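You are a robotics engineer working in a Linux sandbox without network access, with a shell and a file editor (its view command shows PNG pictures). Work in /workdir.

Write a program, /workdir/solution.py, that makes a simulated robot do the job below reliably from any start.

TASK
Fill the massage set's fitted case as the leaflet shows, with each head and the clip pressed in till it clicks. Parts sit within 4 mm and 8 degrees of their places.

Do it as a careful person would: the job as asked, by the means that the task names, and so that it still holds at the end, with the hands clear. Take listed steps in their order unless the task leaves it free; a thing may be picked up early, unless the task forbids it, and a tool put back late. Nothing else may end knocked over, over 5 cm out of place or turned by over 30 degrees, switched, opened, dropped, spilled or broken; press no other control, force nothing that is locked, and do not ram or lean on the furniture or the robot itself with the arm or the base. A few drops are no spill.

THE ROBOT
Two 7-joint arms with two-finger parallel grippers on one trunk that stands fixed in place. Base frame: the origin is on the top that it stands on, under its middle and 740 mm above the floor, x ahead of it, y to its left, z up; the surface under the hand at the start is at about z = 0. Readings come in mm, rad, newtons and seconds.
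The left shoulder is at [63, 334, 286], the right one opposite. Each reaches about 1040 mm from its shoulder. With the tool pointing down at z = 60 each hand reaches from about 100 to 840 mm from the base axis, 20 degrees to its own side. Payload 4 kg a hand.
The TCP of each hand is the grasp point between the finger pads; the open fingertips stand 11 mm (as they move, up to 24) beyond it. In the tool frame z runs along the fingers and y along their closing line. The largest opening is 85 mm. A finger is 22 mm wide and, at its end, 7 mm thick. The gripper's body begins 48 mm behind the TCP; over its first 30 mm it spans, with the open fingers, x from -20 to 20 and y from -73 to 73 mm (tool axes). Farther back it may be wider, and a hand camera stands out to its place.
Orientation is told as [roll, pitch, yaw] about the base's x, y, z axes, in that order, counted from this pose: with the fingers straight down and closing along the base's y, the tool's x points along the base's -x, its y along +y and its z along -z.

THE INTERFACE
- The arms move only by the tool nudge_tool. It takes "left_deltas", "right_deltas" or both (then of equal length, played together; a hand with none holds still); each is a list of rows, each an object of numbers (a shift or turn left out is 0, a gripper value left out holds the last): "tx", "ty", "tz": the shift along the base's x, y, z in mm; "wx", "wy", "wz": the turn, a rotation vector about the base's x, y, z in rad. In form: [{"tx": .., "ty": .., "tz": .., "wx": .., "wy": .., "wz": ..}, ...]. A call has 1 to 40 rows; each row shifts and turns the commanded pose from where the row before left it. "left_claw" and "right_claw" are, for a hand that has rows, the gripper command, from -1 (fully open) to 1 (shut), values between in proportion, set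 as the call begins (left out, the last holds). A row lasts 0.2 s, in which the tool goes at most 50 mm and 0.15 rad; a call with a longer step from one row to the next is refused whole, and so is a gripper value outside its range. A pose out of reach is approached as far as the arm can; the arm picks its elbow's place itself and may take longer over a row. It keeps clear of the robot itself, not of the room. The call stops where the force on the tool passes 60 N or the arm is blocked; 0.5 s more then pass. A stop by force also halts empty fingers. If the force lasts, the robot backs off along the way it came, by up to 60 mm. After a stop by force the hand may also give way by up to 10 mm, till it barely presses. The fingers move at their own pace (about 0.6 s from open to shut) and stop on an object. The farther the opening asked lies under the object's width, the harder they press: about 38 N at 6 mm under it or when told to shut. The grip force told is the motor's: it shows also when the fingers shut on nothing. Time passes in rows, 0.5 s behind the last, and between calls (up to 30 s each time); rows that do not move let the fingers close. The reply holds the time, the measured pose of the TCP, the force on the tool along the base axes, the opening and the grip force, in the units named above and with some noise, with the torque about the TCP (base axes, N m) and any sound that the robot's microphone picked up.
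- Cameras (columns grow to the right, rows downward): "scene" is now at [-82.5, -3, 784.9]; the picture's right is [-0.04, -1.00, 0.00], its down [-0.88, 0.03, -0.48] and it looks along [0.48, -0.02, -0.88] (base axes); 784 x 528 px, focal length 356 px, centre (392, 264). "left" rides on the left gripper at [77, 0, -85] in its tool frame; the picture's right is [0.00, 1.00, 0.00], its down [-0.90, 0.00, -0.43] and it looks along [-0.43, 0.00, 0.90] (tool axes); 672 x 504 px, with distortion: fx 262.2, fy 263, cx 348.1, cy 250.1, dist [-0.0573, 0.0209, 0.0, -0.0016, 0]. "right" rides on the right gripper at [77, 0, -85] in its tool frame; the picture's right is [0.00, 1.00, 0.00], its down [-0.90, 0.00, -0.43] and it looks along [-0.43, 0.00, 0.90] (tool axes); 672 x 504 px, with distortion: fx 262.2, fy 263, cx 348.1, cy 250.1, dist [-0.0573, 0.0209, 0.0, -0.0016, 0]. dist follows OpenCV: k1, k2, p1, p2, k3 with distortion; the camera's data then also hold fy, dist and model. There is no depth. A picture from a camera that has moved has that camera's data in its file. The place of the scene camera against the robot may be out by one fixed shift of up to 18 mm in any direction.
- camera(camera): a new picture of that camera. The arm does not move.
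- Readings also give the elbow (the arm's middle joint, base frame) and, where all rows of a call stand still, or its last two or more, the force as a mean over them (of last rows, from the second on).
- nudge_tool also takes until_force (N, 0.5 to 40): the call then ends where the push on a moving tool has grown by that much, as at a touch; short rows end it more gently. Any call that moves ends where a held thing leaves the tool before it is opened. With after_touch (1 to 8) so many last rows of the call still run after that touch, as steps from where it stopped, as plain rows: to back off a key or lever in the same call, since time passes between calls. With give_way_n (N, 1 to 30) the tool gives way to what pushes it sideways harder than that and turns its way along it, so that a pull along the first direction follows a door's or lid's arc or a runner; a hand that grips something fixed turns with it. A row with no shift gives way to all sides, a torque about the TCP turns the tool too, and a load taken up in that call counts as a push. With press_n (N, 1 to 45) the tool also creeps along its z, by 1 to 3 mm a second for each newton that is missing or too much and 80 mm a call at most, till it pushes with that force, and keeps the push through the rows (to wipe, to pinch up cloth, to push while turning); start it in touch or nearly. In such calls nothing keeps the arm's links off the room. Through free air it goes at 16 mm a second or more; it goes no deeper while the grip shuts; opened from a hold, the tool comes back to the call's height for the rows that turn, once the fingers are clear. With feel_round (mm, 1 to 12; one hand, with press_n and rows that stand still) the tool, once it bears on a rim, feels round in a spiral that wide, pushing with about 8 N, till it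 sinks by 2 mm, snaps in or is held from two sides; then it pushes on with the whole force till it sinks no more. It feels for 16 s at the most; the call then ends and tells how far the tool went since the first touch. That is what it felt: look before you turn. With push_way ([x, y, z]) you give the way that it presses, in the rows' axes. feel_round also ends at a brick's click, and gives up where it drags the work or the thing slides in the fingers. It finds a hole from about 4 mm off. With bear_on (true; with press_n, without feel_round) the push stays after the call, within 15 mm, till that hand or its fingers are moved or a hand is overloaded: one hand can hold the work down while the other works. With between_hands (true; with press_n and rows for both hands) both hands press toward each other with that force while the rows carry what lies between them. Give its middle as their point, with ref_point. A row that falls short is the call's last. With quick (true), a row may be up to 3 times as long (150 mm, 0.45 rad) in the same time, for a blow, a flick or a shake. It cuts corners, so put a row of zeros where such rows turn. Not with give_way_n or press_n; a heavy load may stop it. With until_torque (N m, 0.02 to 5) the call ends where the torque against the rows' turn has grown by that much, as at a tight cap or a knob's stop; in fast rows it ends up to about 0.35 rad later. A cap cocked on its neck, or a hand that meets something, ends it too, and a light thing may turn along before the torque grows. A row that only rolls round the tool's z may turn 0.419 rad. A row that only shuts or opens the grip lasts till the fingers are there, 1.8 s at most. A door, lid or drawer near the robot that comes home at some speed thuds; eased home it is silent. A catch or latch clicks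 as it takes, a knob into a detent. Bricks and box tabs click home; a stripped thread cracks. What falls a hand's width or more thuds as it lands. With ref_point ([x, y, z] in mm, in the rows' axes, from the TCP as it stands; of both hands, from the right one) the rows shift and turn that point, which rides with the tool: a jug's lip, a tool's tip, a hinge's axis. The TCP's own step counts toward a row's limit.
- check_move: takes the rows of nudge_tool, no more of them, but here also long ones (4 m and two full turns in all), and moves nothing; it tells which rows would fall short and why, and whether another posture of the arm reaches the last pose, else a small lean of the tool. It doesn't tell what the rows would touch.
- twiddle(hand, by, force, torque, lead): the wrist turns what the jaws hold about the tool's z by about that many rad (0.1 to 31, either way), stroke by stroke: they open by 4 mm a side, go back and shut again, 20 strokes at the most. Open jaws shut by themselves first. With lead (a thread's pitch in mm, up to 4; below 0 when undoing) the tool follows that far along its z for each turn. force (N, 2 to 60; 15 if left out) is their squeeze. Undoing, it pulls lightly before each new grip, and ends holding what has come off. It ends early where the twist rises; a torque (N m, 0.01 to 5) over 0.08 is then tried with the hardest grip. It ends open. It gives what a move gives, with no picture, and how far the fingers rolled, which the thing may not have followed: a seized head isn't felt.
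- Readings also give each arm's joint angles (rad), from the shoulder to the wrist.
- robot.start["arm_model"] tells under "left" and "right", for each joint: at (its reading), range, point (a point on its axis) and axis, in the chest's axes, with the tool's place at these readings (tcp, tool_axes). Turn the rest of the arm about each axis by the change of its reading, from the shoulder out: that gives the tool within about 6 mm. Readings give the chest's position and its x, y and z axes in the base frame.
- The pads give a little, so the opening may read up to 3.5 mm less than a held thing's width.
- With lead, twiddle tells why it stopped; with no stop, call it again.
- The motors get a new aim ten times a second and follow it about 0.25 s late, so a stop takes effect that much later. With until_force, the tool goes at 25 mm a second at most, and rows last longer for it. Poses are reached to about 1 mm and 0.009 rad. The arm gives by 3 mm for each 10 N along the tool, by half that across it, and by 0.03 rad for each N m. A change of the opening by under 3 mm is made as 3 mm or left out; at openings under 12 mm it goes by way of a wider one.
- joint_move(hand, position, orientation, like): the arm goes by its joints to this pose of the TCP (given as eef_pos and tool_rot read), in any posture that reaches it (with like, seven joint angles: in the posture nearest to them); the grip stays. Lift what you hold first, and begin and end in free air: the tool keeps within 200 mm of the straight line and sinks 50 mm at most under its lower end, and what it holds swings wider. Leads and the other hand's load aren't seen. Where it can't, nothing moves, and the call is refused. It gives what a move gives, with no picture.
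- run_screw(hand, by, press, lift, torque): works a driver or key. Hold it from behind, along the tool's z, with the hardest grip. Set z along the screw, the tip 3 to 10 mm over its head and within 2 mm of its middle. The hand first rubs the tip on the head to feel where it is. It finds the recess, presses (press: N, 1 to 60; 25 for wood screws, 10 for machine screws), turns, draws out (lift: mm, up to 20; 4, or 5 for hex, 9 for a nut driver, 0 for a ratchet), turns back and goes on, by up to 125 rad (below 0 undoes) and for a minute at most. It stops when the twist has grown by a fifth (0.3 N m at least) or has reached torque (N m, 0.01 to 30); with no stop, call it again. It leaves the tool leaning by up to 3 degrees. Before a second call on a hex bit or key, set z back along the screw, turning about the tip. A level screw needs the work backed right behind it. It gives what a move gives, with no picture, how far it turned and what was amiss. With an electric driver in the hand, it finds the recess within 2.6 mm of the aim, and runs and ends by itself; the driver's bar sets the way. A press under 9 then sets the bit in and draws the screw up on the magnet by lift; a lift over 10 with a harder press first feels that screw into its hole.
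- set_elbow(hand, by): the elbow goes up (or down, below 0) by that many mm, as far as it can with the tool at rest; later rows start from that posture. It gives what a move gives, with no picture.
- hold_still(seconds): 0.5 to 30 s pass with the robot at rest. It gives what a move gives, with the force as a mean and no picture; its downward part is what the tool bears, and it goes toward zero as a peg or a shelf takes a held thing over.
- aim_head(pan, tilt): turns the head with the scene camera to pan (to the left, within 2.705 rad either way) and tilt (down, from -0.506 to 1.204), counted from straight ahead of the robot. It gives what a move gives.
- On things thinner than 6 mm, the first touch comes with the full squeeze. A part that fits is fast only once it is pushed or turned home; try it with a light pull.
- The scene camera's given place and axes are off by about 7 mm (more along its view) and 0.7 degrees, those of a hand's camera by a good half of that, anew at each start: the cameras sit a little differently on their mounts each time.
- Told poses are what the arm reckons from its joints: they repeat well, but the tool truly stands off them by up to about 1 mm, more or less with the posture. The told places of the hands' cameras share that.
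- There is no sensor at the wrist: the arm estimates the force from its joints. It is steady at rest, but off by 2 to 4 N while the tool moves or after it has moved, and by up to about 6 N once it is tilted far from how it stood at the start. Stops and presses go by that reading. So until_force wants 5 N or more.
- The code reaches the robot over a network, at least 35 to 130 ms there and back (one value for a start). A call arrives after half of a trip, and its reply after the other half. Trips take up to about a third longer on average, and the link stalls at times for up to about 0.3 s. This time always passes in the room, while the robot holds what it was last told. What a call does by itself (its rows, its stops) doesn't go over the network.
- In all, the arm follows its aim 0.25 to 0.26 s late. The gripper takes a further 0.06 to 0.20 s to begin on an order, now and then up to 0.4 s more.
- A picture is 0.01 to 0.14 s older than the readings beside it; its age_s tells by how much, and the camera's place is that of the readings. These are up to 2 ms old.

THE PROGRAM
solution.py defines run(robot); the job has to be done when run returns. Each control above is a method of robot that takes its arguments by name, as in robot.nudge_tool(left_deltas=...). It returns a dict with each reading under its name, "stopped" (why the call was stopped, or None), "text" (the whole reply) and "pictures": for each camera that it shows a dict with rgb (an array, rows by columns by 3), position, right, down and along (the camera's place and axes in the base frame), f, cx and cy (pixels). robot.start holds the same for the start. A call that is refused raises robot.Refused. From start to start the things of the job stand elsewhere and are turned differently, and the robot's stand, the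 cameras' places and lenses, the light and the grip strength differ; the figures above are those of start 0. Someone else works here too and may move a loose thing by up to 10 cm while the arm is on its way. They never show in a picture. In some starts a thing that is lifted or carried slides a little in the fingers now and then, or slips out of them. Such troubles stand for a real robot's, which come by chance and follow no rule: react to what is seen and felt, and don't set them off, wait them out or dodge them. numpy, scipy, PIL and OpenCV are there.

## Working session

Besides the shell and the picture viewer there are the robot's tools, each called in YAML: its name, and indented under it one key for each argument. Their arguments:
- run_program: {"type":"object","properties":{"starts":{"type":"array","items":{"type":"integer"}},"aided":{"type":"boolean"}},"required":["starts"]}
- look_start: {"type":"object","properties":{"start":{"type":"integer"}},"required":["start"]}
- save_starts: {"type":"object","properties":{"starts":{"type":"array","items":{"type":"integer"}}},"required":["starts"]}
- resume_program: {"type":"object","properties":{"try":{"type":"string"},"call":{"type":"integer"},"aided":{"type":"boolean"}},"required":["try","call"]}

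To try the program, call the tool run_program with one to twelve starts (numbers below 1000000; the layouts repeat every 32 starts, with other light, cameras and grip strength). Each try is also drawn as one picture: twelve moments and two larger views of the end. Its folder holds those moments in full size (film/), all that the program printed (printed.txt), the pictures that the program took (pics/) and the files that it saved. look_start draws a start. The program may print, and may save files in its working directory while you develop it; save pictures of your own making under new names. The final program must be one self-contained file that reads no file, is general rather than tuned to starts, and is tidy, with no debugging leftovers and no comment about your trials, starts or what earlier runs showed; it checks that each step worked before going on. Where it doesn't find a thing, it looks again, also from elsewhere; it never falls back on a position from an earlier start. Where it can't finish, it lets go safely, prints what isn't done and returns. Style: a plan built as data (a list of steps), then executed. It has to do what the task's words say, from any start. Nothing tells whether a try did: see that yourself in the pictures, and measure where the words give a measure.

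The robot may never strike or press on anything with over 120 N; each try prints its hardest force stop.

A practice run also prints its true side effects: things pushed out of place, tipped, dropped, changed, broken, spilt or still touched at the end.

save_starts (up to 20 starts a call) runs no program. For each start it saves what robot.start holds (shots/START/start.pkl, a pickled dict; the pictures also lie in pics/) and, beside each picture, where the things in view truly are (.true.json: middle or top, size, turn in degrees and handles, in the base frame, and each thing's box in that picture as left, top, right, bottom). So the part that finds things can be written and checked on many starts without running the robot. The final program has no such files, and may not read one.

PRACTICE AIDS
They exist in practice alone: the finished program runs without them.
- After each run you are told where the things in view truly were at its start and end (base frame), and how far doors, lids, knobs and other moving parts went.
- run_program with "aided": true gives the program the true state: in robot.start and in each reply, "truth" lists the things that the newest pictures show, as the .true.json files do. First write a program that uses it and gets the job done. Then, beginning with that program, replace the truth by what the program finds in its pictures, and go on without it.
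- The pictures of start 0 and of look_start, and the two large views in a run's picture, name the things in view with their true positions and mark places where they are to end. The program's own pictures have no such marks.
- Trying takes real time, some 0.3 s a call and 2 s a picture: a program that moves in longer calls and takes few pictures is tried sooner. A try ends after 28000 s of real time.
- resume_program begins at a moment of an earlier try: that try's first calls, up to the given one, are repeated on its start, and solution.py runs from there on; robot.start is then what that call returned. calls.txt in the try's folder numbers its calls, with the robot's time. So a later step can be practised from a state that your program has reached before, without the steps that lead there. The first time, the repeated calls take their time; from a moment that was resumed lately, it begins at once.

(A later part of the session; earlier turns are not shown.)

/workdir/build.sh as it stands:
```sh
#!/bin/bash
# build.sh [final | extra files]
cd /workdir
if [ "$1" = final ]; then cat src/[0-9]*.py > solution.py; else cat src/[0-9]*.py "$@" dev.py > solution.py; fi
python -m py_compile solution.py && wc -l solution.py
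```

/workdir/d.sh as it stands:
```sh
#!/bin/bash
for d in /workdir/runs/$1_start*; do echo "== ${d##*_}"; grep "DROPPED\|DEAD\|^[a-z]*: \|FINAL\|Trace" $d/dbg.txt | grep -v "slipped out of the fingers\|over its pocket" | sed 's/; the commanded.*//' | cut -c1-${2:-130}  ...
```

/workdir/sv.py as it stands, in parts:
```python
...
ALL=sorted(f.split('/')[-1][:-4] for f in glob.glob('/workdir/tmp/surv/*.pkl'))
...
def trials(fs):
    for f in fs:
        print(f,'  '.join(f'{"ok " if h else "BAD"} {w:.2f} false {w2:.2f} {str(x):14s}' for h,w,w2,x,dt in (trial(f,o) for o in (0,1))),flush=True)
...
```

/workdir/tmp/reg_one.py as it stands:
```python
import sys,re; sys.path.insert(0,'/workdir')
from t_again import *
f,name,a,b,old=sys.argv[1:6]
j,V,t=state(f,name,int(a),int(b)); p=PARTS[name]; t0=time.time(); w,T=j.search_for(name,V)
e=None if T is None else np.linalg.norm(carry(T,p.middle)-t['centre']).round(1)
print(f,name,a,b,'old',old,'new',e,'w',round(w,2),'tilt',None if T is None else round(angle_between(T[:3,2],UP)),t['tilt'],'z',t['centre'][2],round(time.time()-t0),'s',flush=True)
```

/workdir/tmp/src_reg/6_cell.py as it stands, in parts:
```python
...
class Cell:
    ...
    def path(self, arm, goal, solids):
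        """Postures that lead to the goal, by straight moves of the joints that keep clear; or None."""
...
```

```bash
cd /workdir && cat tmp/ch10.py | head -30; cat t_stock.py; cat sv.py | head -30; cat two.sh
```

```text
import sys,os; sys.path.insert(0,'/workdir')
if sys.argv[1]=='0': os.environ['SRC']='/workdir/tmp/src_ctx9'
from t_again import *
C=[('033_start103',662,680,702),('025_start65',600,612),('025_start67',950,961),('025_start70',749,762,780),('025_start75',664,676,690),('023_start42',684,695),('019_start11',569,582),('033_start104',664,676)]
for f,a,*bs in C[int(sys.argv[2]):int(sys.argv[3])]:
    j,V,t=state(f,'charger',a,max(bs)); p=PARTS['charger']
    for b in bs:
        W=[v for v in V if v.n<=b]; t0=time.time(); w,T=j.search_for('charger',W)
        print(f,b,['old','new'][int(sys.argv[1])],len(W),round(w,2),None if T is None else (carry(T,p.middle)-t['centre']).round(),None if T is None else round(angle_between(T[:3,2],UP)),t['tilt'],round(time.time()-t0),'s',flush=True)
    View.mask.cache_clear(); View.cues.cache_clear()
# t_stock.py FOLDER : what take_stock makes of the logged survey
from t_find3 import *
def stocked(f):
    c,V,T=surveyed(f); j=Job(Replay(f)); j.case,j.fixes,j.walls,j.leaflets,j.latest=c.case,c.fixes,c.walls,c.leaflets,c.latest; j.arms=c.arms
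    j.survey=lambda:V; j.take_stock(); return j,V,T
def plan_view(j,V):
    S=Search(V,[]); num=den=0
    for v,cl in zip(V,S.clear):
        r=lay_out(v,list(cv2.split(show(v).astype(np.float32)))+[cl],0); num=num+np.dstack(r[:3])*r[3][...,None]; den=den+r[3][...,None]
    im=cv2.resize((num/(den+1e-3)).astype(np.uint8),None,fx=2,fy=2)
    for b,col in [(b,(0,0,255)) for b in j.clutter]+[(b,(0,255,0)) for b in j.parts()]+[(b,(255,0,0)) for b in j.scenery()]:
        q=(b.skin(5000)[:,:2]-(XS[0],YS[0]))/2; cv2.polylines(im,[cv2.convexHull(q[:,::-1].round().astype(np.int32))],True,col)
    return im[::-1,::-1]
if __name__=='__main__':
    ims=[]
    for f in sys.argv[1:]:
        j,V,T=stocked(f); print(f,'back',j.walls[0].frame[0,3]-j.walls[0].half[0],'left',j.walls[1].frame[1,3]-j.walls[1].half[1]); ims.append(plan_view(j,V))
    montage(ims,2,'tmp/a.png')
from lib import *
def load(f):
    d=pickle.load(open(f'/workdir/tmp/surv/{f}.pkl','rb')); V=[]
    for w in d['V']:
        v=View.__new__(View); v.__dict__.update(w); v.blockers=[Box(*b) for b in w['blockers']]; v.rgb=w['rgb'].astype(np.float32); v.grey=smooth(v.rgb.mean(2),0.6); V.append(v)
    j=Job.__new__(Job); j.case=d['case']; j.walls=[Box(*b) for b in d['walls']]; j.leaflets=[Box(*b) for b in d['leaflets']]; j.poses={}; j.taken=set(); j.clutter=[]
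    for n in PARTS:
        t=tname(d['T'],n)
        if t and n!='charger': j.poses[n]=true_pose(n,t)
    return j,V,true_pose('charger',tname(d['T'],'charger'))
ALL=sorted(f.split('/')[-1][:-4] for f in glob.glob('/workdir/tmp/surv/*.pkl'))
def overexpose(V,P,q=60):
    m=carry(P,PARTS['charger'].middle); a=np.linspace(0,6.28,24)
    for v in V:
        ring=m*(1,1,0)+np.c_[55*np.cos(a),55*np.sin(a),0*a]; ok=v.sees(ring)
        top=np.percentile(sample(v.grey,v.project(ring[ok])),q) if ok.sum()>5 else 1.05
        v.rgb=np.minimum(v.rgb,np.float32(max(top,0.8))); v.grey=smooth(v.rgb.mean(2),0.6)
def trial(f,over):
    j,V,P=load(f); p=PARTS['charger']; m=carry(P,p.middle)
    if over: overexpose(V,P)
    S=Search(V,j.scenery()+[b.moved(T) for n,T in j.poses.items() if n in('gun','battery') for b in PARTS[n].boxes]); me=partial(fit_part,others=S.others)
    t0=time.time(); w,T=S.find(p,p.rests[:1],0,me,j.in_workplace); dt=time.time()-t0
    hit=T is not None and np.linalg.norm(carry(T,p.middle)-m)<6 and abs(np.sin(np.radians(yaw_of(T)-yaw_of(P))))<0.15
    w2,T2=S.find(p,p.rests[:1],0,me,lambda s:j.in_workplace(s) and np.hypot(*(s-m)[:2])>60)
    View.mask.cache_clear(); View.cues.cache_clear()
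    return hit,w,w2,None if T2 is None else carry(T2,p.middle)[:2].round(),dt
def trials(fs):
    for f in fs:
        print(f,'  '.join(f'{"ok " if h else "BAD"} {w:.2f} false {w2:.2f} {str(x):14s}' for h,w,w2,x,dt in (trial(f,o) for o in (0,1))),flush=True)
def detail(f,over):
#!/bin/bash
OMP_NUM_THREADS=1 timeout 540 python "$1" 0 "${@:2}" > tmp/o0.txt 2>&1 &
OMP_NUM_THREADS=1 timeout 540 python "$1" 1 "${@:2}" > tmp/o1.txt 2>&1
wait; cat tmp/o0.txt tmp/o1.txt | sort
```

```bash
cd /workdir && cat > tmp/g9.py <<'E'
import sys; sys.path.insert(0,'/workdir')
from sv import *
trials(ALL[int(sys.argv[1])::2])
E
./two.sh tmp/g9.py | awk '{print $1,$2,$3,$5, ($9~/ok|BAD/?$9" "$10:$8" "$9" "$10" "$11)}' | cut -c1-60 | paste - - 
```

```text
026_start68 ok 0.35 0.00 0.14 false 0.00 None	026_start69 ok 0.42 0.00 0.27 false 0.00 None
026_start71 ok 0.25 0.00 0.00 false 0.00 None	026_start73 ok 0.42 0.00 0.13 false 0.00 None
026_start74 ok 0.37 0.00 0.13 false 0.00 None	027_start76 ok 0.46 0.00 0.19 false 0.00 None
027_start77 ok 0.35 0.00 0.12 false 0.00 None	027_start78 ok 0.32 0.00 0.12 false 0.00 None
027_start79 ok 0.39 0.00 0.19 false 0.00 None	027_start80 ok 0.41 0.00 0.19 false 0.00 None
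027_start81 ok 0.41 0.00 0.28 false 0.00 None	028_start77 ok 0.35 0.00 0.12 false 0.00 None
028_start82 ok 0.46 0.13 ok 0.19 false 0.00	028_start83 ok 0.41 0.00 0.23 false 0.00 None
028_start84 ok 0.43 0.00 0.27 false 0.00 None	028_start85 ok 0.40 0.00 0.15 false 0.00 None
031_start100 ok 0.39 0.00 0.23 false 0.00 None	031_start55 ok 0.40 0.00 0.23 false 0.00 None
031_start96 ok 0.42 0.00 0.14 false 0.00 None	031_start97 ok 0.39 0.10 ok 0.13 false 0.00
031_start98 ok 0.39 0.00 0.15 false 0.00 None	031_start99 ok 0.38 0.00 0.22 false 0.00 None
032_start101 ok 0.49 0.00 0.37 false 0.00 None	032_start102 ok 0.36 0.00 0.20 false 0.00 None
032_start54 ok 0.40 0.00 0.16 false 0.00 None	032_start56 ok 0.39 0.00 0.29 false 0.00 None
032_start57 ok 0.41 0.00 0.19 false 0.00 None	032_start58 ok 0.41 0.00 0.16 false 0.00 None
033_start103 ok 0.21 0.00 0.12 false 0.00 None	033_start104 ok 0.36 0.00 0.21 false 0.00 None
```

```bash
cd /workdir && rm -rf tmp/src_reg; cp -r src tmp/src_reg; (grep "^03[1-8]" tmp/reg_list.txt; grep -v "^03[1-8]" tmp/reg_list.txt) > tmp/reg_list2.txt
(cat tmp/reg_list2.txt | SRC=/workdir/tmp/src_reg OMP_NUM_THREADS=1 nice xargs -L1 timeout 200 python tmp/reg_one.py > tmp/reg_out.txt 2>&1 &) ; ./build.sh lowdrops.py
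```

```text
2189 solution.py
```

run_program:
  starts: [4,8,9,10]
  aided: true

```text
start 4: the program ran to its end; ended at 1659 s after 875 calls; force stops 0; side effects: none; picture: runs/042_start4/film.png
truly, at the start (base frame, mm): fitted case middle [389.0, 209.0, 15.0], turned -90.0 degrees; display massage gun middle [153.0, 612.0, 24.0], turned 133.0 degrees; battery pack middle [470.0, 505.0, 18.0], turned 19.0 degrees; charger middle [427.0, -120.0, 32.0], turned 3.0 degrees; oil bottle middle [672.0, -167.0, 38.0], turned -164.0 degrees; ball head middle [276.0, -139.0, 16.0], turned 101.0 degrees; flat head middle [585.0, -81.0, 15.0], turned -155.0 degrees; bullet head middle [352.0, -66.0, 12.0], turned -2.0 degrees; fork head middle [207.0, 48.0, 10.0], turned -30.0 degrees; cushion head middle [519.0, -248.0, 18.0], turned 152.0 degrees; wedge head middle [133.0, -44.0, 11.0], turned -135.0 degrees; dome head middle [267.0, -57.0, 14.0], turned 103.0 degrees; holding clip middle [164.0, 264.0, 10.0], turned -76.0 degrees; leaflet middle [633.0, 222.0, 133.0], turned -88.0 degrees; bulb cage middle [365.0, -375.0, 38.0], turned -90.0 degrees; pink shade middle [265.0, -375.0, 9.0], turned -90.0 degrees
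truly, at the end (base frame, mm): fitted case middle [389.0, 209.0, 15.0], turned -90.0 degrees; display massage gun middle [361.0, 288.0, 36.0], turned -89.0 degrees; battery pack middle [340.0, 167.0, 30.0], turned -91.0 degrees; charger middle [311.0, 84.0, 44.0], turned 89.0 degrees; oil bottle middle [385.0, 84.0, 50.0], turned 169.0 degrees; ball head middle [471.0, 362.0, 45.0], turned 135.0 degrees; flat head middle [471.0, 311.0, 38.0], turned 140.0 degrees; bullet head middle [471.0, 259.0, 46.0], turned -103.0 degrees; fork head middle [471.0, 208.0, 45.0], turned 90.0 degrees; cushion head middle [471.0, 157.0, 41.0], turned 174.0 degrees; wedge head middle [471.0, 107.0, 45.0], turned 90.0 degrees; dome head middle [471.0, 56.0, 38.0], turned -80.0 degrees; holding clip middle [344.0, 321.0, 39.0], turned 90.0 degrees; leaflet middle [633.0, 222.0, 133.0], turned -88.0 degrees; bulb cage middle [365.0, -375.0, 38.0], turned -90.0 degrees; pink shade middle [265.0, -375.0, 9.0], turned -90.0 degrees
The case is filled.
calls 875 clock 1658.2 real 1000 cpu 234

start 8: the program ran to its end; ended at 1279 s after 703 calls; force stops 0; side effects: none; picture: runs/042_start8/film.png
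truly, at the start (base frame, mm): fitted case middle [324.0, 207.0, 15.0], turned -91.0 degrees; display massage gun middle [72.0, 481.0, 24.0], turned 177.0 degrees; battery pack middle [426.0, 593.0, 18.0], turned 26.0 degrees; charger middle [115.0, -4.0, 32.0], turned 108.0 degrees; oil bottle middle [234.0, -140.0, 38.0], turned 117.0 degrees; ball head middle [69.0, -227.0, 16.0], turned 84.0 degrees; flat head middle [351.0, -149.0, 15.0], turned 15.0 degrees; bullet head middle [423.0, -150.0, 12.0], turned 63.0 degrees; fork head middle [596.0, 36.0, 10.0], turned -62.0 degrees; cushion head middle [514.0, -150.0, 18.0], turned -135.0 degrees; wedge head middle [356.0, -236.0, 11.0], turned -93.0 degrees; dome head middle [503.0, 26.0, 14.0], turned -77.0 degrees; holding clip middle [73.0, 205.0, 10.0], turned 27.0 degrees; leaflet middle [574.0, 304.0, 133.0], turned -85.0 degrees; bulb cage middle [315.0, -325.0, 38.0], turned -90.0 degrees; pink shade middle [215.0, -325.0, 9.0], turned -90.0 degrees
truly, at the end (base frame, mm): fitted case middle [324.0, 207.0, 15.0], turned -91.0 degrees; display massage gun middle [297.0, 287.0, 36.0], turned -90.0 degrees; battery pack middle [275.0, 166.0, 30.0], turned 87.0 degrees; charger middle [244.0, 84.0, 44.0], turned 89.0 degrees; oil bottle middle [318.0, 81.0, 50.0], turned 127.0 degrees; ball head middle [409.0, 358.0, 45.0], turned 138.0 degrees; flat head middle [408.0, 307.0, 38.0], turned -178.0 degrees; bullet head middle [407.0, 257.0, 46.0], turned 179.0 degrees; fork head middle [406.0, 205.0, 45.0], turned 89.0 degrees; cushion head middle [405.0, 154.0, 41.0], turned 179.0 degrees; wedge head middle [404.0, 103.0, 45.0], turned 89.0 degrees; dome head middle [403.0, 52.0, 38.0], turned 177.0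 degrees; holding clip middle [281.0, 319.0, 39.0], turned 89.0 degrees; leaflet middle [574.0, 304.0, 133.0], turned -85.0 degrees; bulb cage middle [315.0, -325.0, 38.0], turned -90.0 degrees
The case is filled.
calls 703 clock 1279.0 real 810 cpu 185

start 9: the program ran to its end; ended at 1179 s after 644 calls; force stops 0; side effects: none; picture: runs/042_start9/film.png
truly, at the start (base frame, mm): fitted case middle [397.0, 163.0, 15.0], turned -94.0 degrees; display massage gun middle [311.0, 569.0, 24.0], turned -87.0 degrees; battery pack middle [466.0, 479.0, 18.0], turned 160.0 degrees; charger middle [454.0, -155.0, 32.0], turned 175.0 degrees; oil bottle middle [299.0, -325.0, 38.0], turned -173.0 degrees; ball head middle [203.0, -110.0, 16.0], turned 97.0 degrees; flat head middle [406.0, -307.0, 15.0], turned -33.0 degrees; bullet head middle [398.0, -235.0, 12.0], turned 43.0 degrees; fork head middle [193.0, 103.0, 10.0], turned -70.0 degrees; cushion head middle [666.0, -178.0, 18.0], turned 17.0 degrees; wedge head middle [61.0, -240.0, 11.0], turned -71.0 degrees; dome head middle [357.0, -128.0, 14.0], turned 112.0 degrees; holding clip middle [312.0, 420.0, 10.0], turned -176.0 degrees; leaflet middle [649.0, 144.0, 133.0], turned -90.0 degrees; bulb cage middle [365.0, -425.0, 38.0], turned -90.0 degrees; pink shade middle [265.0, -425.0, 9.0], turned -90.0 degrees
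truly, at the end (base frame, mm): fitted case middle [397.0, 163.0, 15.0], turned -94.0 degrees; display massage gun middle [374.0, 244.0, 36.0], turned -93.0 degrees; battery pack middle [346.0, 126.0, 30.0], turned 86.0 degrees; charger middle [311.0, 45.0, 44.0], turned -94.0 degrees; oil bottle middle [382.0, 38.0, 50.0], turned 141.0 degrees; ball head middle [489.0, 310.0, 45.0], turned 158.0 degrees; flat head middle [485.0, 259.0, 38.0], turned -139.0 degrees; bullet head middle [482.0, 208.0, 46.0], turned -84.0 degrees; fork head middle [478.0, 158.0, 45.0], turned 86.0 degrees; cushion head middle [708.0, -107.0, 18.0], turned -146.0 degrees; wedge head middle [472.0, 56.0, 45.0], turned -93.0 degrees; dome head middle [468.0, 5.0, 38.0], turned 179.0 degrees; holding clip middle [359.0, 278.0, 39.0], turned 86.0 degrees; bulb cage middle [365.0, -425.0, 38.0], turned -90.0 degrees; bulb cage middle [365.0, -515.0, 38.0], turned -90.0 degrees; bulb cage middle [465.0, -570.0, 38.0], turned -90.0 degrees
Not in the case: cushion.
FINAL BAD ['cushion'] gun 1.6/0/1 clip 0.9/0/0 ball 0.5/0/0 flat 0.9/1/0 bullet 0.4/1/0 fork 1.1/0/0 cushion 316.6/90/0 wedge 0.6/1/1 dome 0.6/1/0 bat
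calls 644 clock 1178.8 real 747 cpu 161

start 10: the program ran to its end; ended at 1451 s after 813 calls; force stops 0; side effects: none; picture: runs/042_start10/film.png
truly, at the start (base frame, mm): fitted case middle [320.0, 55.0, 15.0], turned -177.0 degrees; display massage gun middle [152.0, 544.0, 24.0], turned 177.0 degrees; battery pack middle [441.0, 309.0, 18.0], turned -12.0 degrees; charger middle [540.0, -410.0, 32.0], turned 14.0 degrees; oil bottle middle [445.0, -209.0, 38.0], turned 75.0 degrees; ball head middle [307.0, -254.0, 16.0], turned -120.0 degrees; flat head middle [462.0, -111.0, 15.0], turned 156.0 degrees; bullet head middle [445.0, -360.0, 12.0], turned -132.0 degrees; fork head middle [271.0, -138.0, 10.0], turned 9.0 degrees; cushion head middle [609.0, -221.0, 18.0], turned 34.0 degrees; wedge head middle [161.0, -265.0, 11.0], turned -63.0 degrees; dome head middle [514.0, -312.0, 14.0], turned 77.0 degrees; holding clip middle [206.0, 294.0, 10.0], turned -158.0 degrees; leaflet middle [642.0, 133.0, 133.0], turned -90.0 degrees; bulb cage middle [365.0, -425.0, 38.0], turned -90.0 degrees; bulb cage middle [365.0, -515.0, 38.0], turned -90.0 degrees
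truly, at the end (base frame, mm): fitted case middle [320.0, 55.0, 15.0], turned -177.0 degrees; display massage gun middle [397.0, 86.0, 36.0], turned -175.0 degrees; battery pack middle [277.0, 102.0, 30.0], turned 4.0 degrees; charger middle [190.0, 125.0, 44.0], turned -177.0 degrees; oil bottle middle [194.0, 51.0, 50.0], turned 139.0 degrees; ball head middle [478.0, -17.0, 45.0], turned 171.0 degrees; flat head middle [427.0, -21.0, 38.0], turned -165.0 degrees; bullet head middle [377.0, -24.0, 46.0], turned 67.0 degrees; fork head middle [325.0, -27.0, 45.0], turned -176.0 degrees; cushion head middle [275.0, -30.0, 41.0], turned 94.0 degrees; wedge head middle [223.0, -33.0, 45.0], turned 3.0 degrees; dome head middle [173.0, -36.0, 38.0], turned 87.0 degrees; holding clip middle [429.0, 106.0, 39.0], turned 3.0 degrees; leaflet middle [642.0, 133.0, 133.0], turned -90.0 degrees
The case is filled.
calls 813 clock 1451.0 real 881 cpu 177
```

```bash
cd /workdir && ./d.sh 042 100; wc -l tmp/reg_out.txt; awk '$8=="None" || $8>3.5 || $6>3.5' tmp/reg_out.txt
```

```text
== start10
 1 DROPPED gun from 20 [-0.3 -0.4] -> [ 4. -2.  2.] tilt 2
 1 gun: the gun stands 3 mm too high
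 1 DROPPED ball from 45 [-1.2  1.2] -> [-3. 12.  9.] tilt 28
 1 DROPPED flat from 20 [0.3 1.5] -> [-13.  11.   3.] tilt 71
 1 flat: the flat can't be taken from where it seems to lie
 1 bullet: the bullet is not where it was
 1 DROPPED bullet from 20 [2.2 1.6] -> [ 3.  4. 12.] tilt 7
 1 DROPPED wedge from 2 [-1.8 -0.6] -> [23.  9. -2.] tilt 72
 1 DROPPED battery from 8 [3.  0.9] -> [ 3. -1.  6.] tilt 29
 1 battery: the battery stands 12 mm too high
 1 battery: the right hand got no proper grip on the battery
 2 battery: the left hand got no proper grip on the battery
 1 battery: the battery can't be taken from where it seems to lie
 1 battery: the battery has slid down in the fingers
 1 battery: the battery may have tipped over
 1 FINAL OK gun 2.4/0/2 clip 0.6/0/0 ball 2.1/2/0 flat 1.0/1/0 bullet 1.8/1/0 fork 0.7/0/1 cushion 1.7/
== start4
 1 DROPPED clip from 45 [-2.3  3.6] -> [-3. -2. 16.] tilt 0
 1 DROPPED flat from 20 [ 0.3 -0.7] -> [-4. -9.  9.] tilt 28
 1 flat: the flat may have tipped over
 1 DROPPED bullet from 20 [0.7 1.4] -> [ 1. -3. 12.] tilt 6
 1 DROPPED cushion from 8 [2.1 0.8] -> [ 0. -2. 12.] tilt 5
 1 DROPPED dome from 20 [-1.3 -0.2] -> [ 3. 11. 10.] tilt 34
 1 DROPPED battery from 2 [0.8 3. ] -> [3. 2. 6.] tilt 29
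 1 battery: the battery stands 12 mm too high
 1 battery: the left hand got no proper grip on the battery
 2 battery: the right hand got no proper grip on the battery
 1 battery: the battery can't be taken from where it seems to lie
 1 battery: the battery has slid down in the fingers
 1 battery: the battery may have tipped over
 1 DROPPED bottle from 2 [-0.7  0.5] -> [ 5. 15.  4.] tilt 37
 1 bottle: the bottle has slid down in the fingers
 1 bottle: the right arm can't get out of the way
 1 bottle: the bottle may have tipped over
 1 FINAL OK gun 1.7/0/1 clip 0.1/0/0 ball 0.0/0/0 flat 0.0/1/0 bullet 1.0/1/0 fork 1.0/1/0 cushion 1.0/
== start8
 1 DROPPED gun from 8 [-4.4  0.1] -> [ 1. -1. -0.] tilt 0
 1 DROPPED clip from 8 [-1.4 -2.2] -> [ 2. -2. 16.] tilt 0
 1 DROPPED flat from 45 [1.3 3.9] -> [21.  3.  4.] tilt 73
 1 DROPPED wedge from 20 [-1.5 -1.6] -> [-10.   7.   9.] tilt 26
 1 DROPPED battery from 20 [0.1 0.7] -> [0. 1. 0.] tilt 0
 1 DROPPED charger from 2 [ 4.  -1.4] -> [ 2.  4. 16.] tilt 0
 1 FINAL OK gun 1.2/0/1 clip 0.9/0/0 ball 0.6/0/0 flat 0.6/1/0 bullet 0.5/1/0 fork 0.6/0/0 cushion 0.6/
== start9
 1 DROPPED gun from 45 [-1.2  0.2] -> [2. 0. 0.] tilt 0
 1 DROPPED clip from 20 [ 0.4 -2.2] -> [0. 0. 1.] tilt 0
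 1 DROPPED ball from 8 [2.3 0.8] -> [35. 20. -1.] tilt 78
 1 DROPPED bullet from 8 [-0.9  2. ] -> [28.  9. -6.] tilt 90
 1 cushion: the cushion is not where it was
 1 cushion: the cushion can't be taken from where it seems to lie
 1 DEAD: there is no way on for the cushion
 1 DROPPED wedge from 2 [-0.2  1.8] -> [25.  4. -2.] tilt 72
 1 FINAL BAD ['cushion'] gun 1.6/0/1 clip 0.9/0/0 ball 0.5/0/0 flat 0.9/1/0 bullet 0.4/1/0 fork 1.1/0/0
36 tmp/reg_out.txt
038_start130 clip 169 225 old 11.8 new 1.5 w 0.71 tilt 34 34 z 46.0 15 s
036_start88 charger 447 459 old 13.8 new 1.2 w 0.51 tilt 91 90 z 15.0 32 s
```

```bash
cd /workdir && pgrep -fa "xargs|reg_one" | head; wc -l tmp/reg_out.txt; awk '$8=="None" || $8>3.5 || $6>3.5' tmp/reg_out.txt | head -30; grep -A14 "FIND AGAIN cushion" runs/042_start9/dbg.txt | cut -c1-220 | head -60
```

```text
18442 xargs -L1 timeout 200 python tmp/reg_one.py
18688 timeout 200 python tmp/reg_one.py 025_start75 gun 49 60 1.3
37 tmp/reg_out.txt
038_start130 clip 169 225 old 11.8 new 1.5 w 0.71 tilt 34 34 z 46.0 15 s
036_start88 charger 447 459 old 13.8 new 1.2 w 0.51 tilt 91 90 z 15.0 32 s
[399 740s] FIND AGAIN cushion
[410 757s]  found [ 0.4  1.  -1.2] {'name': 'cushion head', 'centre': [708.0, -107.0, 18.0], 'size': [35.0, 35.0, 58.0], 'yaw': -146.0, 'tilt': 90, 'foot_top_z': [-7.0, 42.0]}
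cushion: the cushion can't be taken from where it seems to lie
[410 757s] FIND AGAIN cushion
[421 782s]  found [ 1.3  0.9 -2. ] {'name': 'cushion head', 'centre': [708.0, -107.0, 18.0], 'size': [35.0, 35.0, 58.0], 'yaw': -146.0, 'tilt': 90, 'foot_top_z': [-7.0, 42.0]}
DEAD: there is no way on for the cushion
[421 782s] park left
[422 800s] park right
[423 802s]  SEAT cushion
[423 802s] ===== wedge
[423 802s] stroke left wedge at [  92. -230.   28.] lean 30 w 20 cost 3.9
[426 812s]  refit (0.98 n106 1.9/0.1) [ 0.7  0.4 -0. ]
[429 818s]  refit (0.99 n117 0.7/0.0) [ 0.   0.4 -0.1]
[433 823s] handover [430.  36. 159.] [-37.   0.  41. -91.  91. -52.]
[438 834s]  load 2 (0.10 n13 0.0/0.0) (1.00 n127 1.0/1.9) [-0.9  0.4 -0.1 -0.6 -1.1 -1.4] err [0.1 1.1 0.8] tilt 59/59 gap 19.9
[447 844s]  load 2 (0.60 n107 0.0/0.0) (0.99 n173 0.9/0.7) [ 0.2  0.9 -0.  -0.  -0.7  0.1] err [0.  0.5 0.4] tilt 59/59 gap 22.0
[447 844s] stroke right wedge at [473.  58.  66.] lean 1 w 22 cost 0.4
[447 844s] park left
```

```bash
cd /workdir && wc -l src/*.py && cat tmp/g7.py && cat t_again.py && ls runs/042_start9 | head -20
```

```text
   175 src/1_geometry.py
   193 src/2_models.py
   270 src/3_vision.py
   150 src/4_arm.py
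   246 src/5_finding.py
   317 src/6_cell.py
   273 src/7_ways.py
   442 src/8_job.py
  2066 total
import sys; sys.path.insert(0,'/workdir')
from t_again import *
cases=[('040_start1','flat',391,403),('040_start3','flat',280,291),('040_start4','bullet',363,374),('039_start3','clip',115,127),('041_start6','battery',140,151),('041_start4','battery',383,395),('040_start4','ball',187,220)]
import os; cases=cases[4:6]
for f,name,a,b in cases:
    fn=f'/workdir/tmp/st2_{f}_{name}.pkl'
    j,V,t=state(f,name,a,b if not os.path.exists(fn) else a)
    if os.path.exists(fn): T=pickle.load(open(fn,'rb'))
    else: w,T=j.search_for(name,V); pickle.dump(T,open(fn,'wb'))
    p=PARTS[name]; j.poses[name]=T
    for k in range(2):
        t0=time.time(); s=j.way_to_take(name,T)
        print(f,name,(carry(T,p.middle)-t['centre']).round(), (inverse(j.case)@T)[:3,2], None if s is None else (s.arm.side,round(s.cost,1),round(s.load.width),round(s.opening),s.load.askew,'low',round(lowest(s.end,s.load.width)),s.end[:3,2]),round(time.time()-t0),'s',flush=True)
        if s: break
        j.awkward.add(name)
# t_again.py FOLDER name first last : search_for on the logged views
from lib import *
import pickle
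def state(f,name,a,b):
    R=Replay(f); j=Job(R); rec=pickle.load(open(R.f+'/rec.pkl','rb')); V=[]; S=[]; T={}; T0={}
    end=min(n for n,k,_,r in R.log if k in('nudge_tool','check_move'))
    for i,(n,nm,kw,r) in enumerate(R.log):
        if n>b: break
        if 'refused' in r: continue
        if 'left_eef_pos' in r:
            for arm in j.arms.values(): arm.read(r)
        for t in r.get('truth') or []: T[t['name']]=t; T0.setdefault(t['name'],t)
        if r.get('pictures') and (n<end-3 or n>=a):
            for cam,p in R.get(i)['pictures'].items(): v=j.view(cam,p); v.n=n; (V if n>=a else S).append(v)
    j.case=j.find_case_anew([v for v in S if v.camera=='scene'])[0]; j.take_bearings(S[:3],12); j.take_bearings(S,0)
    for v in V: v.eye=v.told@j.fixes[v.camera]
    for n,p in PARTS.items():
        t=tname(T,n)
        if n!=name and t: j.poses[n]=j.place_of(n) if np.linalg.norm(carry(j.place_of(n),p.middle)-t['centre'])<6 else true_pose(n,t)
    P0={}
    for n,p in PARTS.items():
        t=tname(T0,n)
        if t: P0[n]=true_pose(n,t)
    j.clutter=Search(S,j.scenery()+[b.moved(P) for n,P in P0.items() for b in PARTS[n].boxes]).clutter(); j.taken.add(name)
    return j,V,tname(T,name)
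if __name__=='__main__':
    f,name,a=sys.argv[1],sys.argv[2],int(sys.argv[3]); j,V,t=state(f,name,a,max(map(int,sys.argv[4:]))); print(t); p=PARTS[name]; ims=[]
    for b in map(int,sys.argv[4:]):
        W=[v for v in V if v.n<=b]; t0=time.time(); w,T=j.search_for(name,W); print(b,'->',round(w,2),None if T is None else (carry(T,p.middle),round(angle_between(T[:3,2],UP))),round(time.time()-t0),'s')
    P=true_pose(name,t)
    for Q in [Q for Q in (T,P) if Q is not None]:
        ims+=[overlay(p,Q,v,size=320) for v in sorted(W,key=lambda v:-sight(v,carry(Q,p.middle)[None],())[0])[:6]]
    montage(ims,6,'tmp/a.png')
calls.txt
dbg.txt
film
film.png
log.pkl
pics
printed.txt
rec.pkl
solution.py
```

```bash
cd /workdir && cat src/7_ways.py
```

```text
# ---------------------------------------------------------------------------- ways to take and to put

UP = np.array([0.0, 0, 1])
DETOUR = 12  # the cost of laying a part down on its way
LAST_DROP = 6  # how far a held part may have to fall where the fingertips come down first
MISSES_PER_HOLD = 3  # after so many the part is laid down and taken anew
PITCHES = np.linspace(-45, 45, 13)  # how a hand may lean about its fingers' closing line
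RAKE = 55  # how far a fingertip goes to push a part out of a corner


@dataclass
class Stroke:
    """A straight move of an arm from a free pose to one where it takes or leaves a load."""
    arm: Arm
    load: Load
    start: np.ndarray
    end: np.ndarray
    postures: np.ndarray  # at the start and at the end
    opening: float
    cost: float


def lowest(tool, gap):
    return carry(tool, hand_skin(round(gap)))[:, 2].min()


def hold(grip, T, way, flip=1, pitch=0, roll=0):
    """The tool's pose for a grip on a part at T, with the fingers pointing about that way."""
    across = flip * T[:3, :3] @ grip.across
    way = unit(way - (way @ across) * across)
    frame = pose(carry(T, grip.at), np.column_stack([np.cross(across, way), across, way]))
    return frame @ turn("x", roll) @ turn("y", pitch) @ shift(z=grip.depth - tip_reach(grip.width))


def grips_on(part, T):
    """The grips that come into question at pose T; where the part leans, the pads may also close level."""
    for grip in part.side_grips * int(T[2, 2] < 0.9) + part.top_grips * int(T[2, 2] > 0.5 or not part.side_grips):
        across = T[:3, :3] @ grip.across
        if abs(across[2]) < 0.45:
            yield grip
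        if 0.25 < abs(across[2]) < 0.9:
            across = unit(across * (1, 1, 0)) @ T[:3, :3]
            piece = np.argmin([b.distance(np.array(grip.at)) for b in part.boxes])
            span = (part.pieces[piece][0] - grip.at) @ across
            for depth in (14, 10, 7, 5, 3):
                yield Grip(grip.at + across * (span.min() + span.max()) / 2, across, np.ptp(span), depth,
                           cost=grip.cost + 19 - depth, askew=True)


def holds(name, T, level):
    """The ways to hold a part that lies at T, as (awkwardness, tool, load), the plainest first."""
    part, found = PARTS[name], []
    on_end = abs(T[2, 2]) > 0.9
    for P, grip in [(P, grip) for P in (part.alike(T) if on_end else [T]) for grip in grips_on(part, P)]:
        flips = (1,) if on_end and part.turns != 1 else (1, -1)
        for flip, pitch, roll in product(flips, PITCHES, range(-30, 31, 15) if grip.rolls else [0]):
            tool = hold(grip, P, -UP, flip, pitch, roll)
            back = max(level + 2 - min(lowest(tool, grip.width), lowest(tool, grip.width + 14)), 0) / -tool[2, 2]
            if back < grip.depth - 1.5:
                tool = tool @ shift(z=-back)
                awkwardness = grip.cost + abs(pitch) / 10 + abs(roll) / 6
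                found.append((awkwardness, tool, Load(name, inverse(tool) @ P, grip.width, grip.askew)))
    return sorted(found, key=lambda option: option[0])


def second_holds(load):
    """The holds from above that the other hand can take on a held part, as (cost, its tool, its load).

    The other tool's pose is given in the frame of the first one.
    """
    part, found = PARTS[load.name], []
    giver = hand_boxes(round(load.width + 10))
    for P, grip in product(part.alike(load.pose), part.top_grips):
        tool = hold(grip, P, -P[:3, 2])
        room = hand_room([tool @ shift(z=-back) for back in (0, 20, 40)], grip.width + 14, giver).min()
        if room > 2 and 50 < angle_between(tool[:3, 2], UP) < 150:
            crossed = grip.cost + 2 * abs(tool[1, 1])
            found.append((max(8 - room, 0) / 2 + crossed, tool, Load(load.name, inverse(tool) @ P, grip.width)))
    return sorted(found, key=lambda option: option[0])


class Planner(Cell):
    """Works out how a part gets from where it lies into its place."""

    def stroke(self, arm, end, load, backs, solids, spares=(20, 13, 8)):
        """A clear stroke to the pose `end`, from the first of the offsets `backs` that allows one."""
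        spares = [spare for spare in spares if load.width + spare <= OPEN]
        by_feel = 5 if load.name in self.awkward and not arm.load else 0  # it may brush against a neighbour
        for back, spare in product(backs, spares):
            tools = [pose(share * back) @ end for share in (0, 0.12, 0.25, 0.5, 0.75, 1)]
            room = hand_room(tools, load.width + spare, solids).min()
            if room + by_feel < (5 if spare > spares[-1] else 2):
                continue
            found = self.easiest(arm, end, solids + [TABLE], 8)
            if found is None:
                return None
            joints, there = arm.solve(tools[-1], found[1][None])
            if there[0] and arm.leeway(joints[0]) > 0.06 and arm.room(joints, solids)[0] > 8:
                cost = found[0] + max(12 - room, 0) / 4 + (spares[0] - spare) / 10
                cost += 4 * max(0.3 - arm.leeway(joints[0]), 0) + (back is not backs[0])
                return Stroke(arm, load, tools[-1], end, np.array([joints[0], found[1]]), load.width + spare, cost)
        return None

    def beside(self, name, level):
        """The solids that a hand has to keep clear of over a surface at that level."""
        return [*STAND, *self.walls, *self.leaflets, *self.clutter, *self.parts(but=name),
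                *([] if level else [CASE_BOX.moved(self.case)])]

    def way_down(self, arm, load, T, level):
        """The stroke that takes or leaves the load at pose T, on a surface at that level; or None."""
        end = T @ inverse(load.pose)
        short = max(level + 1 - lowest(end, load.width), 0)
        if short > (LAST_DROP if load is arm.load else 0) or end[2, 2] > -0.55:
            return None
        end, up = shift(z=short) @ end, unit(UP - end[2, 1] * end[:3, 1])
        return self.stroke(arm, end, load, [100 * up, -100 * end[:3, 2], 60 * up], self.beside(load.name, level))

    def way_in(self, arm, load):
        """The stroke that puts the load in its place; or None."""
        if len(load.misses) >= MISSES_PER_HOLD:
            return None
        strokes = []
        for T in PARTS[load.name].alike(self.place_of(load.name)):
            end = T @ inverse(load.pose)
            if (lowest(end, load.width) > FOAM_TOP - (LAST_DROP if load is arm.load else 2.5) and end[2, 2] < -0.8
                    and not any(within(end, missed, 12, 10) for missed in load.misses)):
                strokes.append(self.stroke(arm, end, load, [95 * UP], self.beside(load.name, FOAM_TOP), (12, 8)))
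        return self.cheapest(strokes)

    def onward(self, arm, load):
        """The cost of getting a held part into its place without laying it down; inf if it can't be done."""
        if load.askew:
            return np.inf
        stroke = self.way_in(arm, load)
        if stroke:
            return stroke.cost
        for cost, _, second in second_holds(load)[:1]:
            stroke = self.way_in(self.other(arm), second)
            if stroke:
                return cost + stroke.cost
        return np.inf

    def way_to_take(self, name, T, most=np.inf):
        """The best stroke for taking the part from T, of a cost below `most`; or None.

        One that needs the part laid down again on the way counts as costly.
        """
        level = RIM * self.over_case(carry(T, PARTS[name].middle))
        own = [b.moved(T) for b in PARTS[name].boxes]
        best = None
        for awkwardness, tool, load in holds(name, T, level):
            if awkwardness >= most:
                break
            if hand_room([tool], min(load.width + 20, OPEN), own)[0] < 1:
                continue
            for arm in self.arms.values():
                stroke = self.way_down(arm, load, tool @ load.pose, level)
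                if stroke and awkwardness + stroke.cost < most and not self.has_failed(stroke):
                    stroke.cost += awkwardness + min(self.onward(arm, load), DETOUR)
                    if stroke.cost < most:
                        best, most = stroke, stroke.cost
        return best

    def way_to_touch(self, name, spot):
        """The stroke that sets shut fingers on that spot of a part that is in its place; or None."""
        T, solids = self.place_of(name), self.beside(name, FOAM_TOP)
        ends = [hold(Grip(spot, (0, 1, 0), 0, 0), T, -UP, flip) for flip in (1, -1)]
        strokes = [self.stroke(arm, end, Load(name, inverse(end) @ T, 0), [50 * UP], solids, (0,))
                   for arm, end in product(self.arms.values(), ends)]
        return self.cheapest(strokes)

    def cheapest(self, strokes):
        strokes = [stroke for stroke in strokes if stroke and not self.has_failed(stroke)]
        return min(strokes, key=lambda stroke: stroke.cost, default=None)

    def has_failed(self, stroke):
        return any(other.arm is stroke.arm and within(other.end, stroke.end, 12, 10) for other in self.failed)

    def way_across(self, giver, load):
        """The strokes of both arms for passing the load to the other hand in the air; or None."""
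        taker, solids = self.other(giver), self.solids(but=load.name)
        best, most = None, np.inf
        for cost, tool, second in second_holds(load)[:4]:
            if not self.way_in(taker, second):
                continue
            middle = carry(load.pose, PARTS[load.name].middle)
            down, over = unit(UP + tool[:3, 2]), unit(UP - tool[:3, 2]) * taker.sign
            meeting = pose(middle, np.column_stack([np.cross(over, -down), over, -down]))
            for x, y, z, yaw in product((370, 310, 430), (0, 90, -90), (160, 220), (0, 25, -25)):
                detour = cost + abs(x - 370) / 100 + abs(y) / 150 + (z - 160) / 50 + abs(yaw) / 40
                end = shift(x, y, z) @ turn("z", yaw) @ inverse(meeting)
                if detour + 0.5 >= most or hand_room([end], load.width + 22, solids, load)[0] < 25:
                    continue
                giving = self.stroke(giver, end, load, [-55 * end[:3, 2]], solids, (22,))
                taking = giving and self.stroke(taker, end @ tool, second, [-60 * (end @ tool)[:3, 2]], solids, (14,))
                if (taking and detour + giving.cost + taking.cost < most and not self.has_failed(taking)
                        and taker.room(taking.postures, giver.boxes(giving.postures[1], load.width)).min() > 15):
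                    best, most = (giving, taking), detour + giving.cost + taking.cost
        return best

    def ways_to_set_down(self, arm, load, rests):
        """Strokes that lay the load on a free spot in one of those ways, the handiest first, with its poses."""
        part, solids = PARTS[load.name], self.beside(load.name, 0)
        spots = np.array(list(product(range(120, 620, 25), range(-560, 600, 25), [20])), float)
        room = clearance(spots[:, None], part.size - 10, solids)
        costs = np.hypot(spots[:, 0] - 300, spots[:, 1]) / 150 + (40 - room) / 8 + 100 * (room < 15)
        for _ in range(25):
            spot = spots[costs.argmin()]
            if costs.min() > 100:
                break
            costs[np.linalg.norm(spots - spot, axis=1) < 60] = np.inf
            options = []
            for rest, yaw in product(rests, range(0, 360, 30)):
                T = part.resting(spot, yaw, rest)
                stroke = self.way_down(arm, load, T, 0)
                if stroke and clearance(carry(T, part.skin), 0, solids) > 15 and not self.has_failed(stroke):
                    options.append((stroke, T))
            yield from sorted(options, key=lambda option: option[0].cost)[:5]

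    def way_to_set_down(self, arm, load):
        """The stroke that lays the load down so that it gets on directly from there, or else as it hangs."""
        part = PARTS[load.name]
        for stroke, T in self.ways_to_set_down(arm, load, part.rests):
            if self.way_to_take(load.name, T, most=DETOUR):
                return stroke
        hanging = [pose(axes=(turn("y", pitch) @ DOWN @ load.pose)[:3, :3]) for pitch in PITCHES]
        for rest in sorted(hanging, key=lambda rest: carry(part.resting((0, 0), 0, rest), part.middle)[2]):
            for stroke, _ in self.ways_to_set_down(arm, load, [rest]):
                return stroke
        return None

    def way_to_make_room(self, name):
        """The stroke that takes away a loose part from close beside this one; or None."""
        skin = carry(self.poses[name], PARTS[name].skin)
        gaps = {other: clearance(skin, 0, [b.moved(T) for b in PARTS[other].boxes])
                for other, T in self.poses.items() if other != name and not self.is_in_place(other)}
        for other in sorted(gaps, key=gaps.get):
            if gaps[other] < 35 and (stroke := self.way_to_take(other, self.poses[other])):
                return stroke
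        return None

    def way_to_rake(self, name):
        """The stroke that sets shut fingers down behind a cornered part, and the shift that frees it; or None."""
        part, T = PARTS[name], self.poses[name]
        middle, shares = carry(T, part.middle), np.linspace(0, 1, 5)
        level = RIM * self.over_case(middle)
        solids, own = self.beside(name, level), [b.moved(T) for b in part.boxes]
        sweeps = [RAKE * turn("z", bearing)[:3, 0] for bearing in range(0, 360, 20)]
        rooms = [clearance(carry(T, part.skin) + shares[:, None, None] * sweep, 0, solids) for sweep in sweeps]
        for sweep, room in sorted(zip(sweeps, rooms), key=lambda option: -option[1].sum()):
            if (room.min() < min(room[0] - 1, 3) or self.over_case(middle + sweep) != bool(level)
                    or not self.way_to_take(name, pose(sweep) @ T)):
                continue
            strokes = []
            for yaw, pitch in product(range(0, 360, 30), (0, -20, 20, 40)):
                tool = pose(middle) @ turn("z", yaw) @ DOWN @ turn("y", pitch) @ shift(z=-tip_reach(0))
                tool = shift(z=level + 4 - lowest(tool, 0)) @ tool
                tools = [pose(-back * unit(sweep)) @ tool for back in range(0, 120, 5)]
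                gaps = hand_room(tools, 0, own)
                end = tools[np.argmax((gaps > 3) & (np.minimum.accumulate(gaps) < -3))]
                if gaps.min() < -3 and hand_room([pose(s * sweep) @ end for s in shares], 0, solids).min() > 3:
                    strokes += [self.stroke(arm, end, Load(name, inverse(end) @ T, 0), [80 * UP], solids + own, (0,))
                                for arm in self.arms.values()]
            if stroke := self.cheapest(strokes):
                return stroke, sweep
        return None

    def way_straight_down(self, arm):
        """The stroke that lowers the load onto whatever lies under it."""
        end = shift(z=-carry(arm.tool @ arm.load.pose, PARTS[arm.load.name].cloud)[:, 2].min()) @ arm.tool
        return Stroke(arm, arm.load, arm.tool, end, np.array([arm.joints] * 2), min(arm.load.width + 15, OPEN), 0)
```

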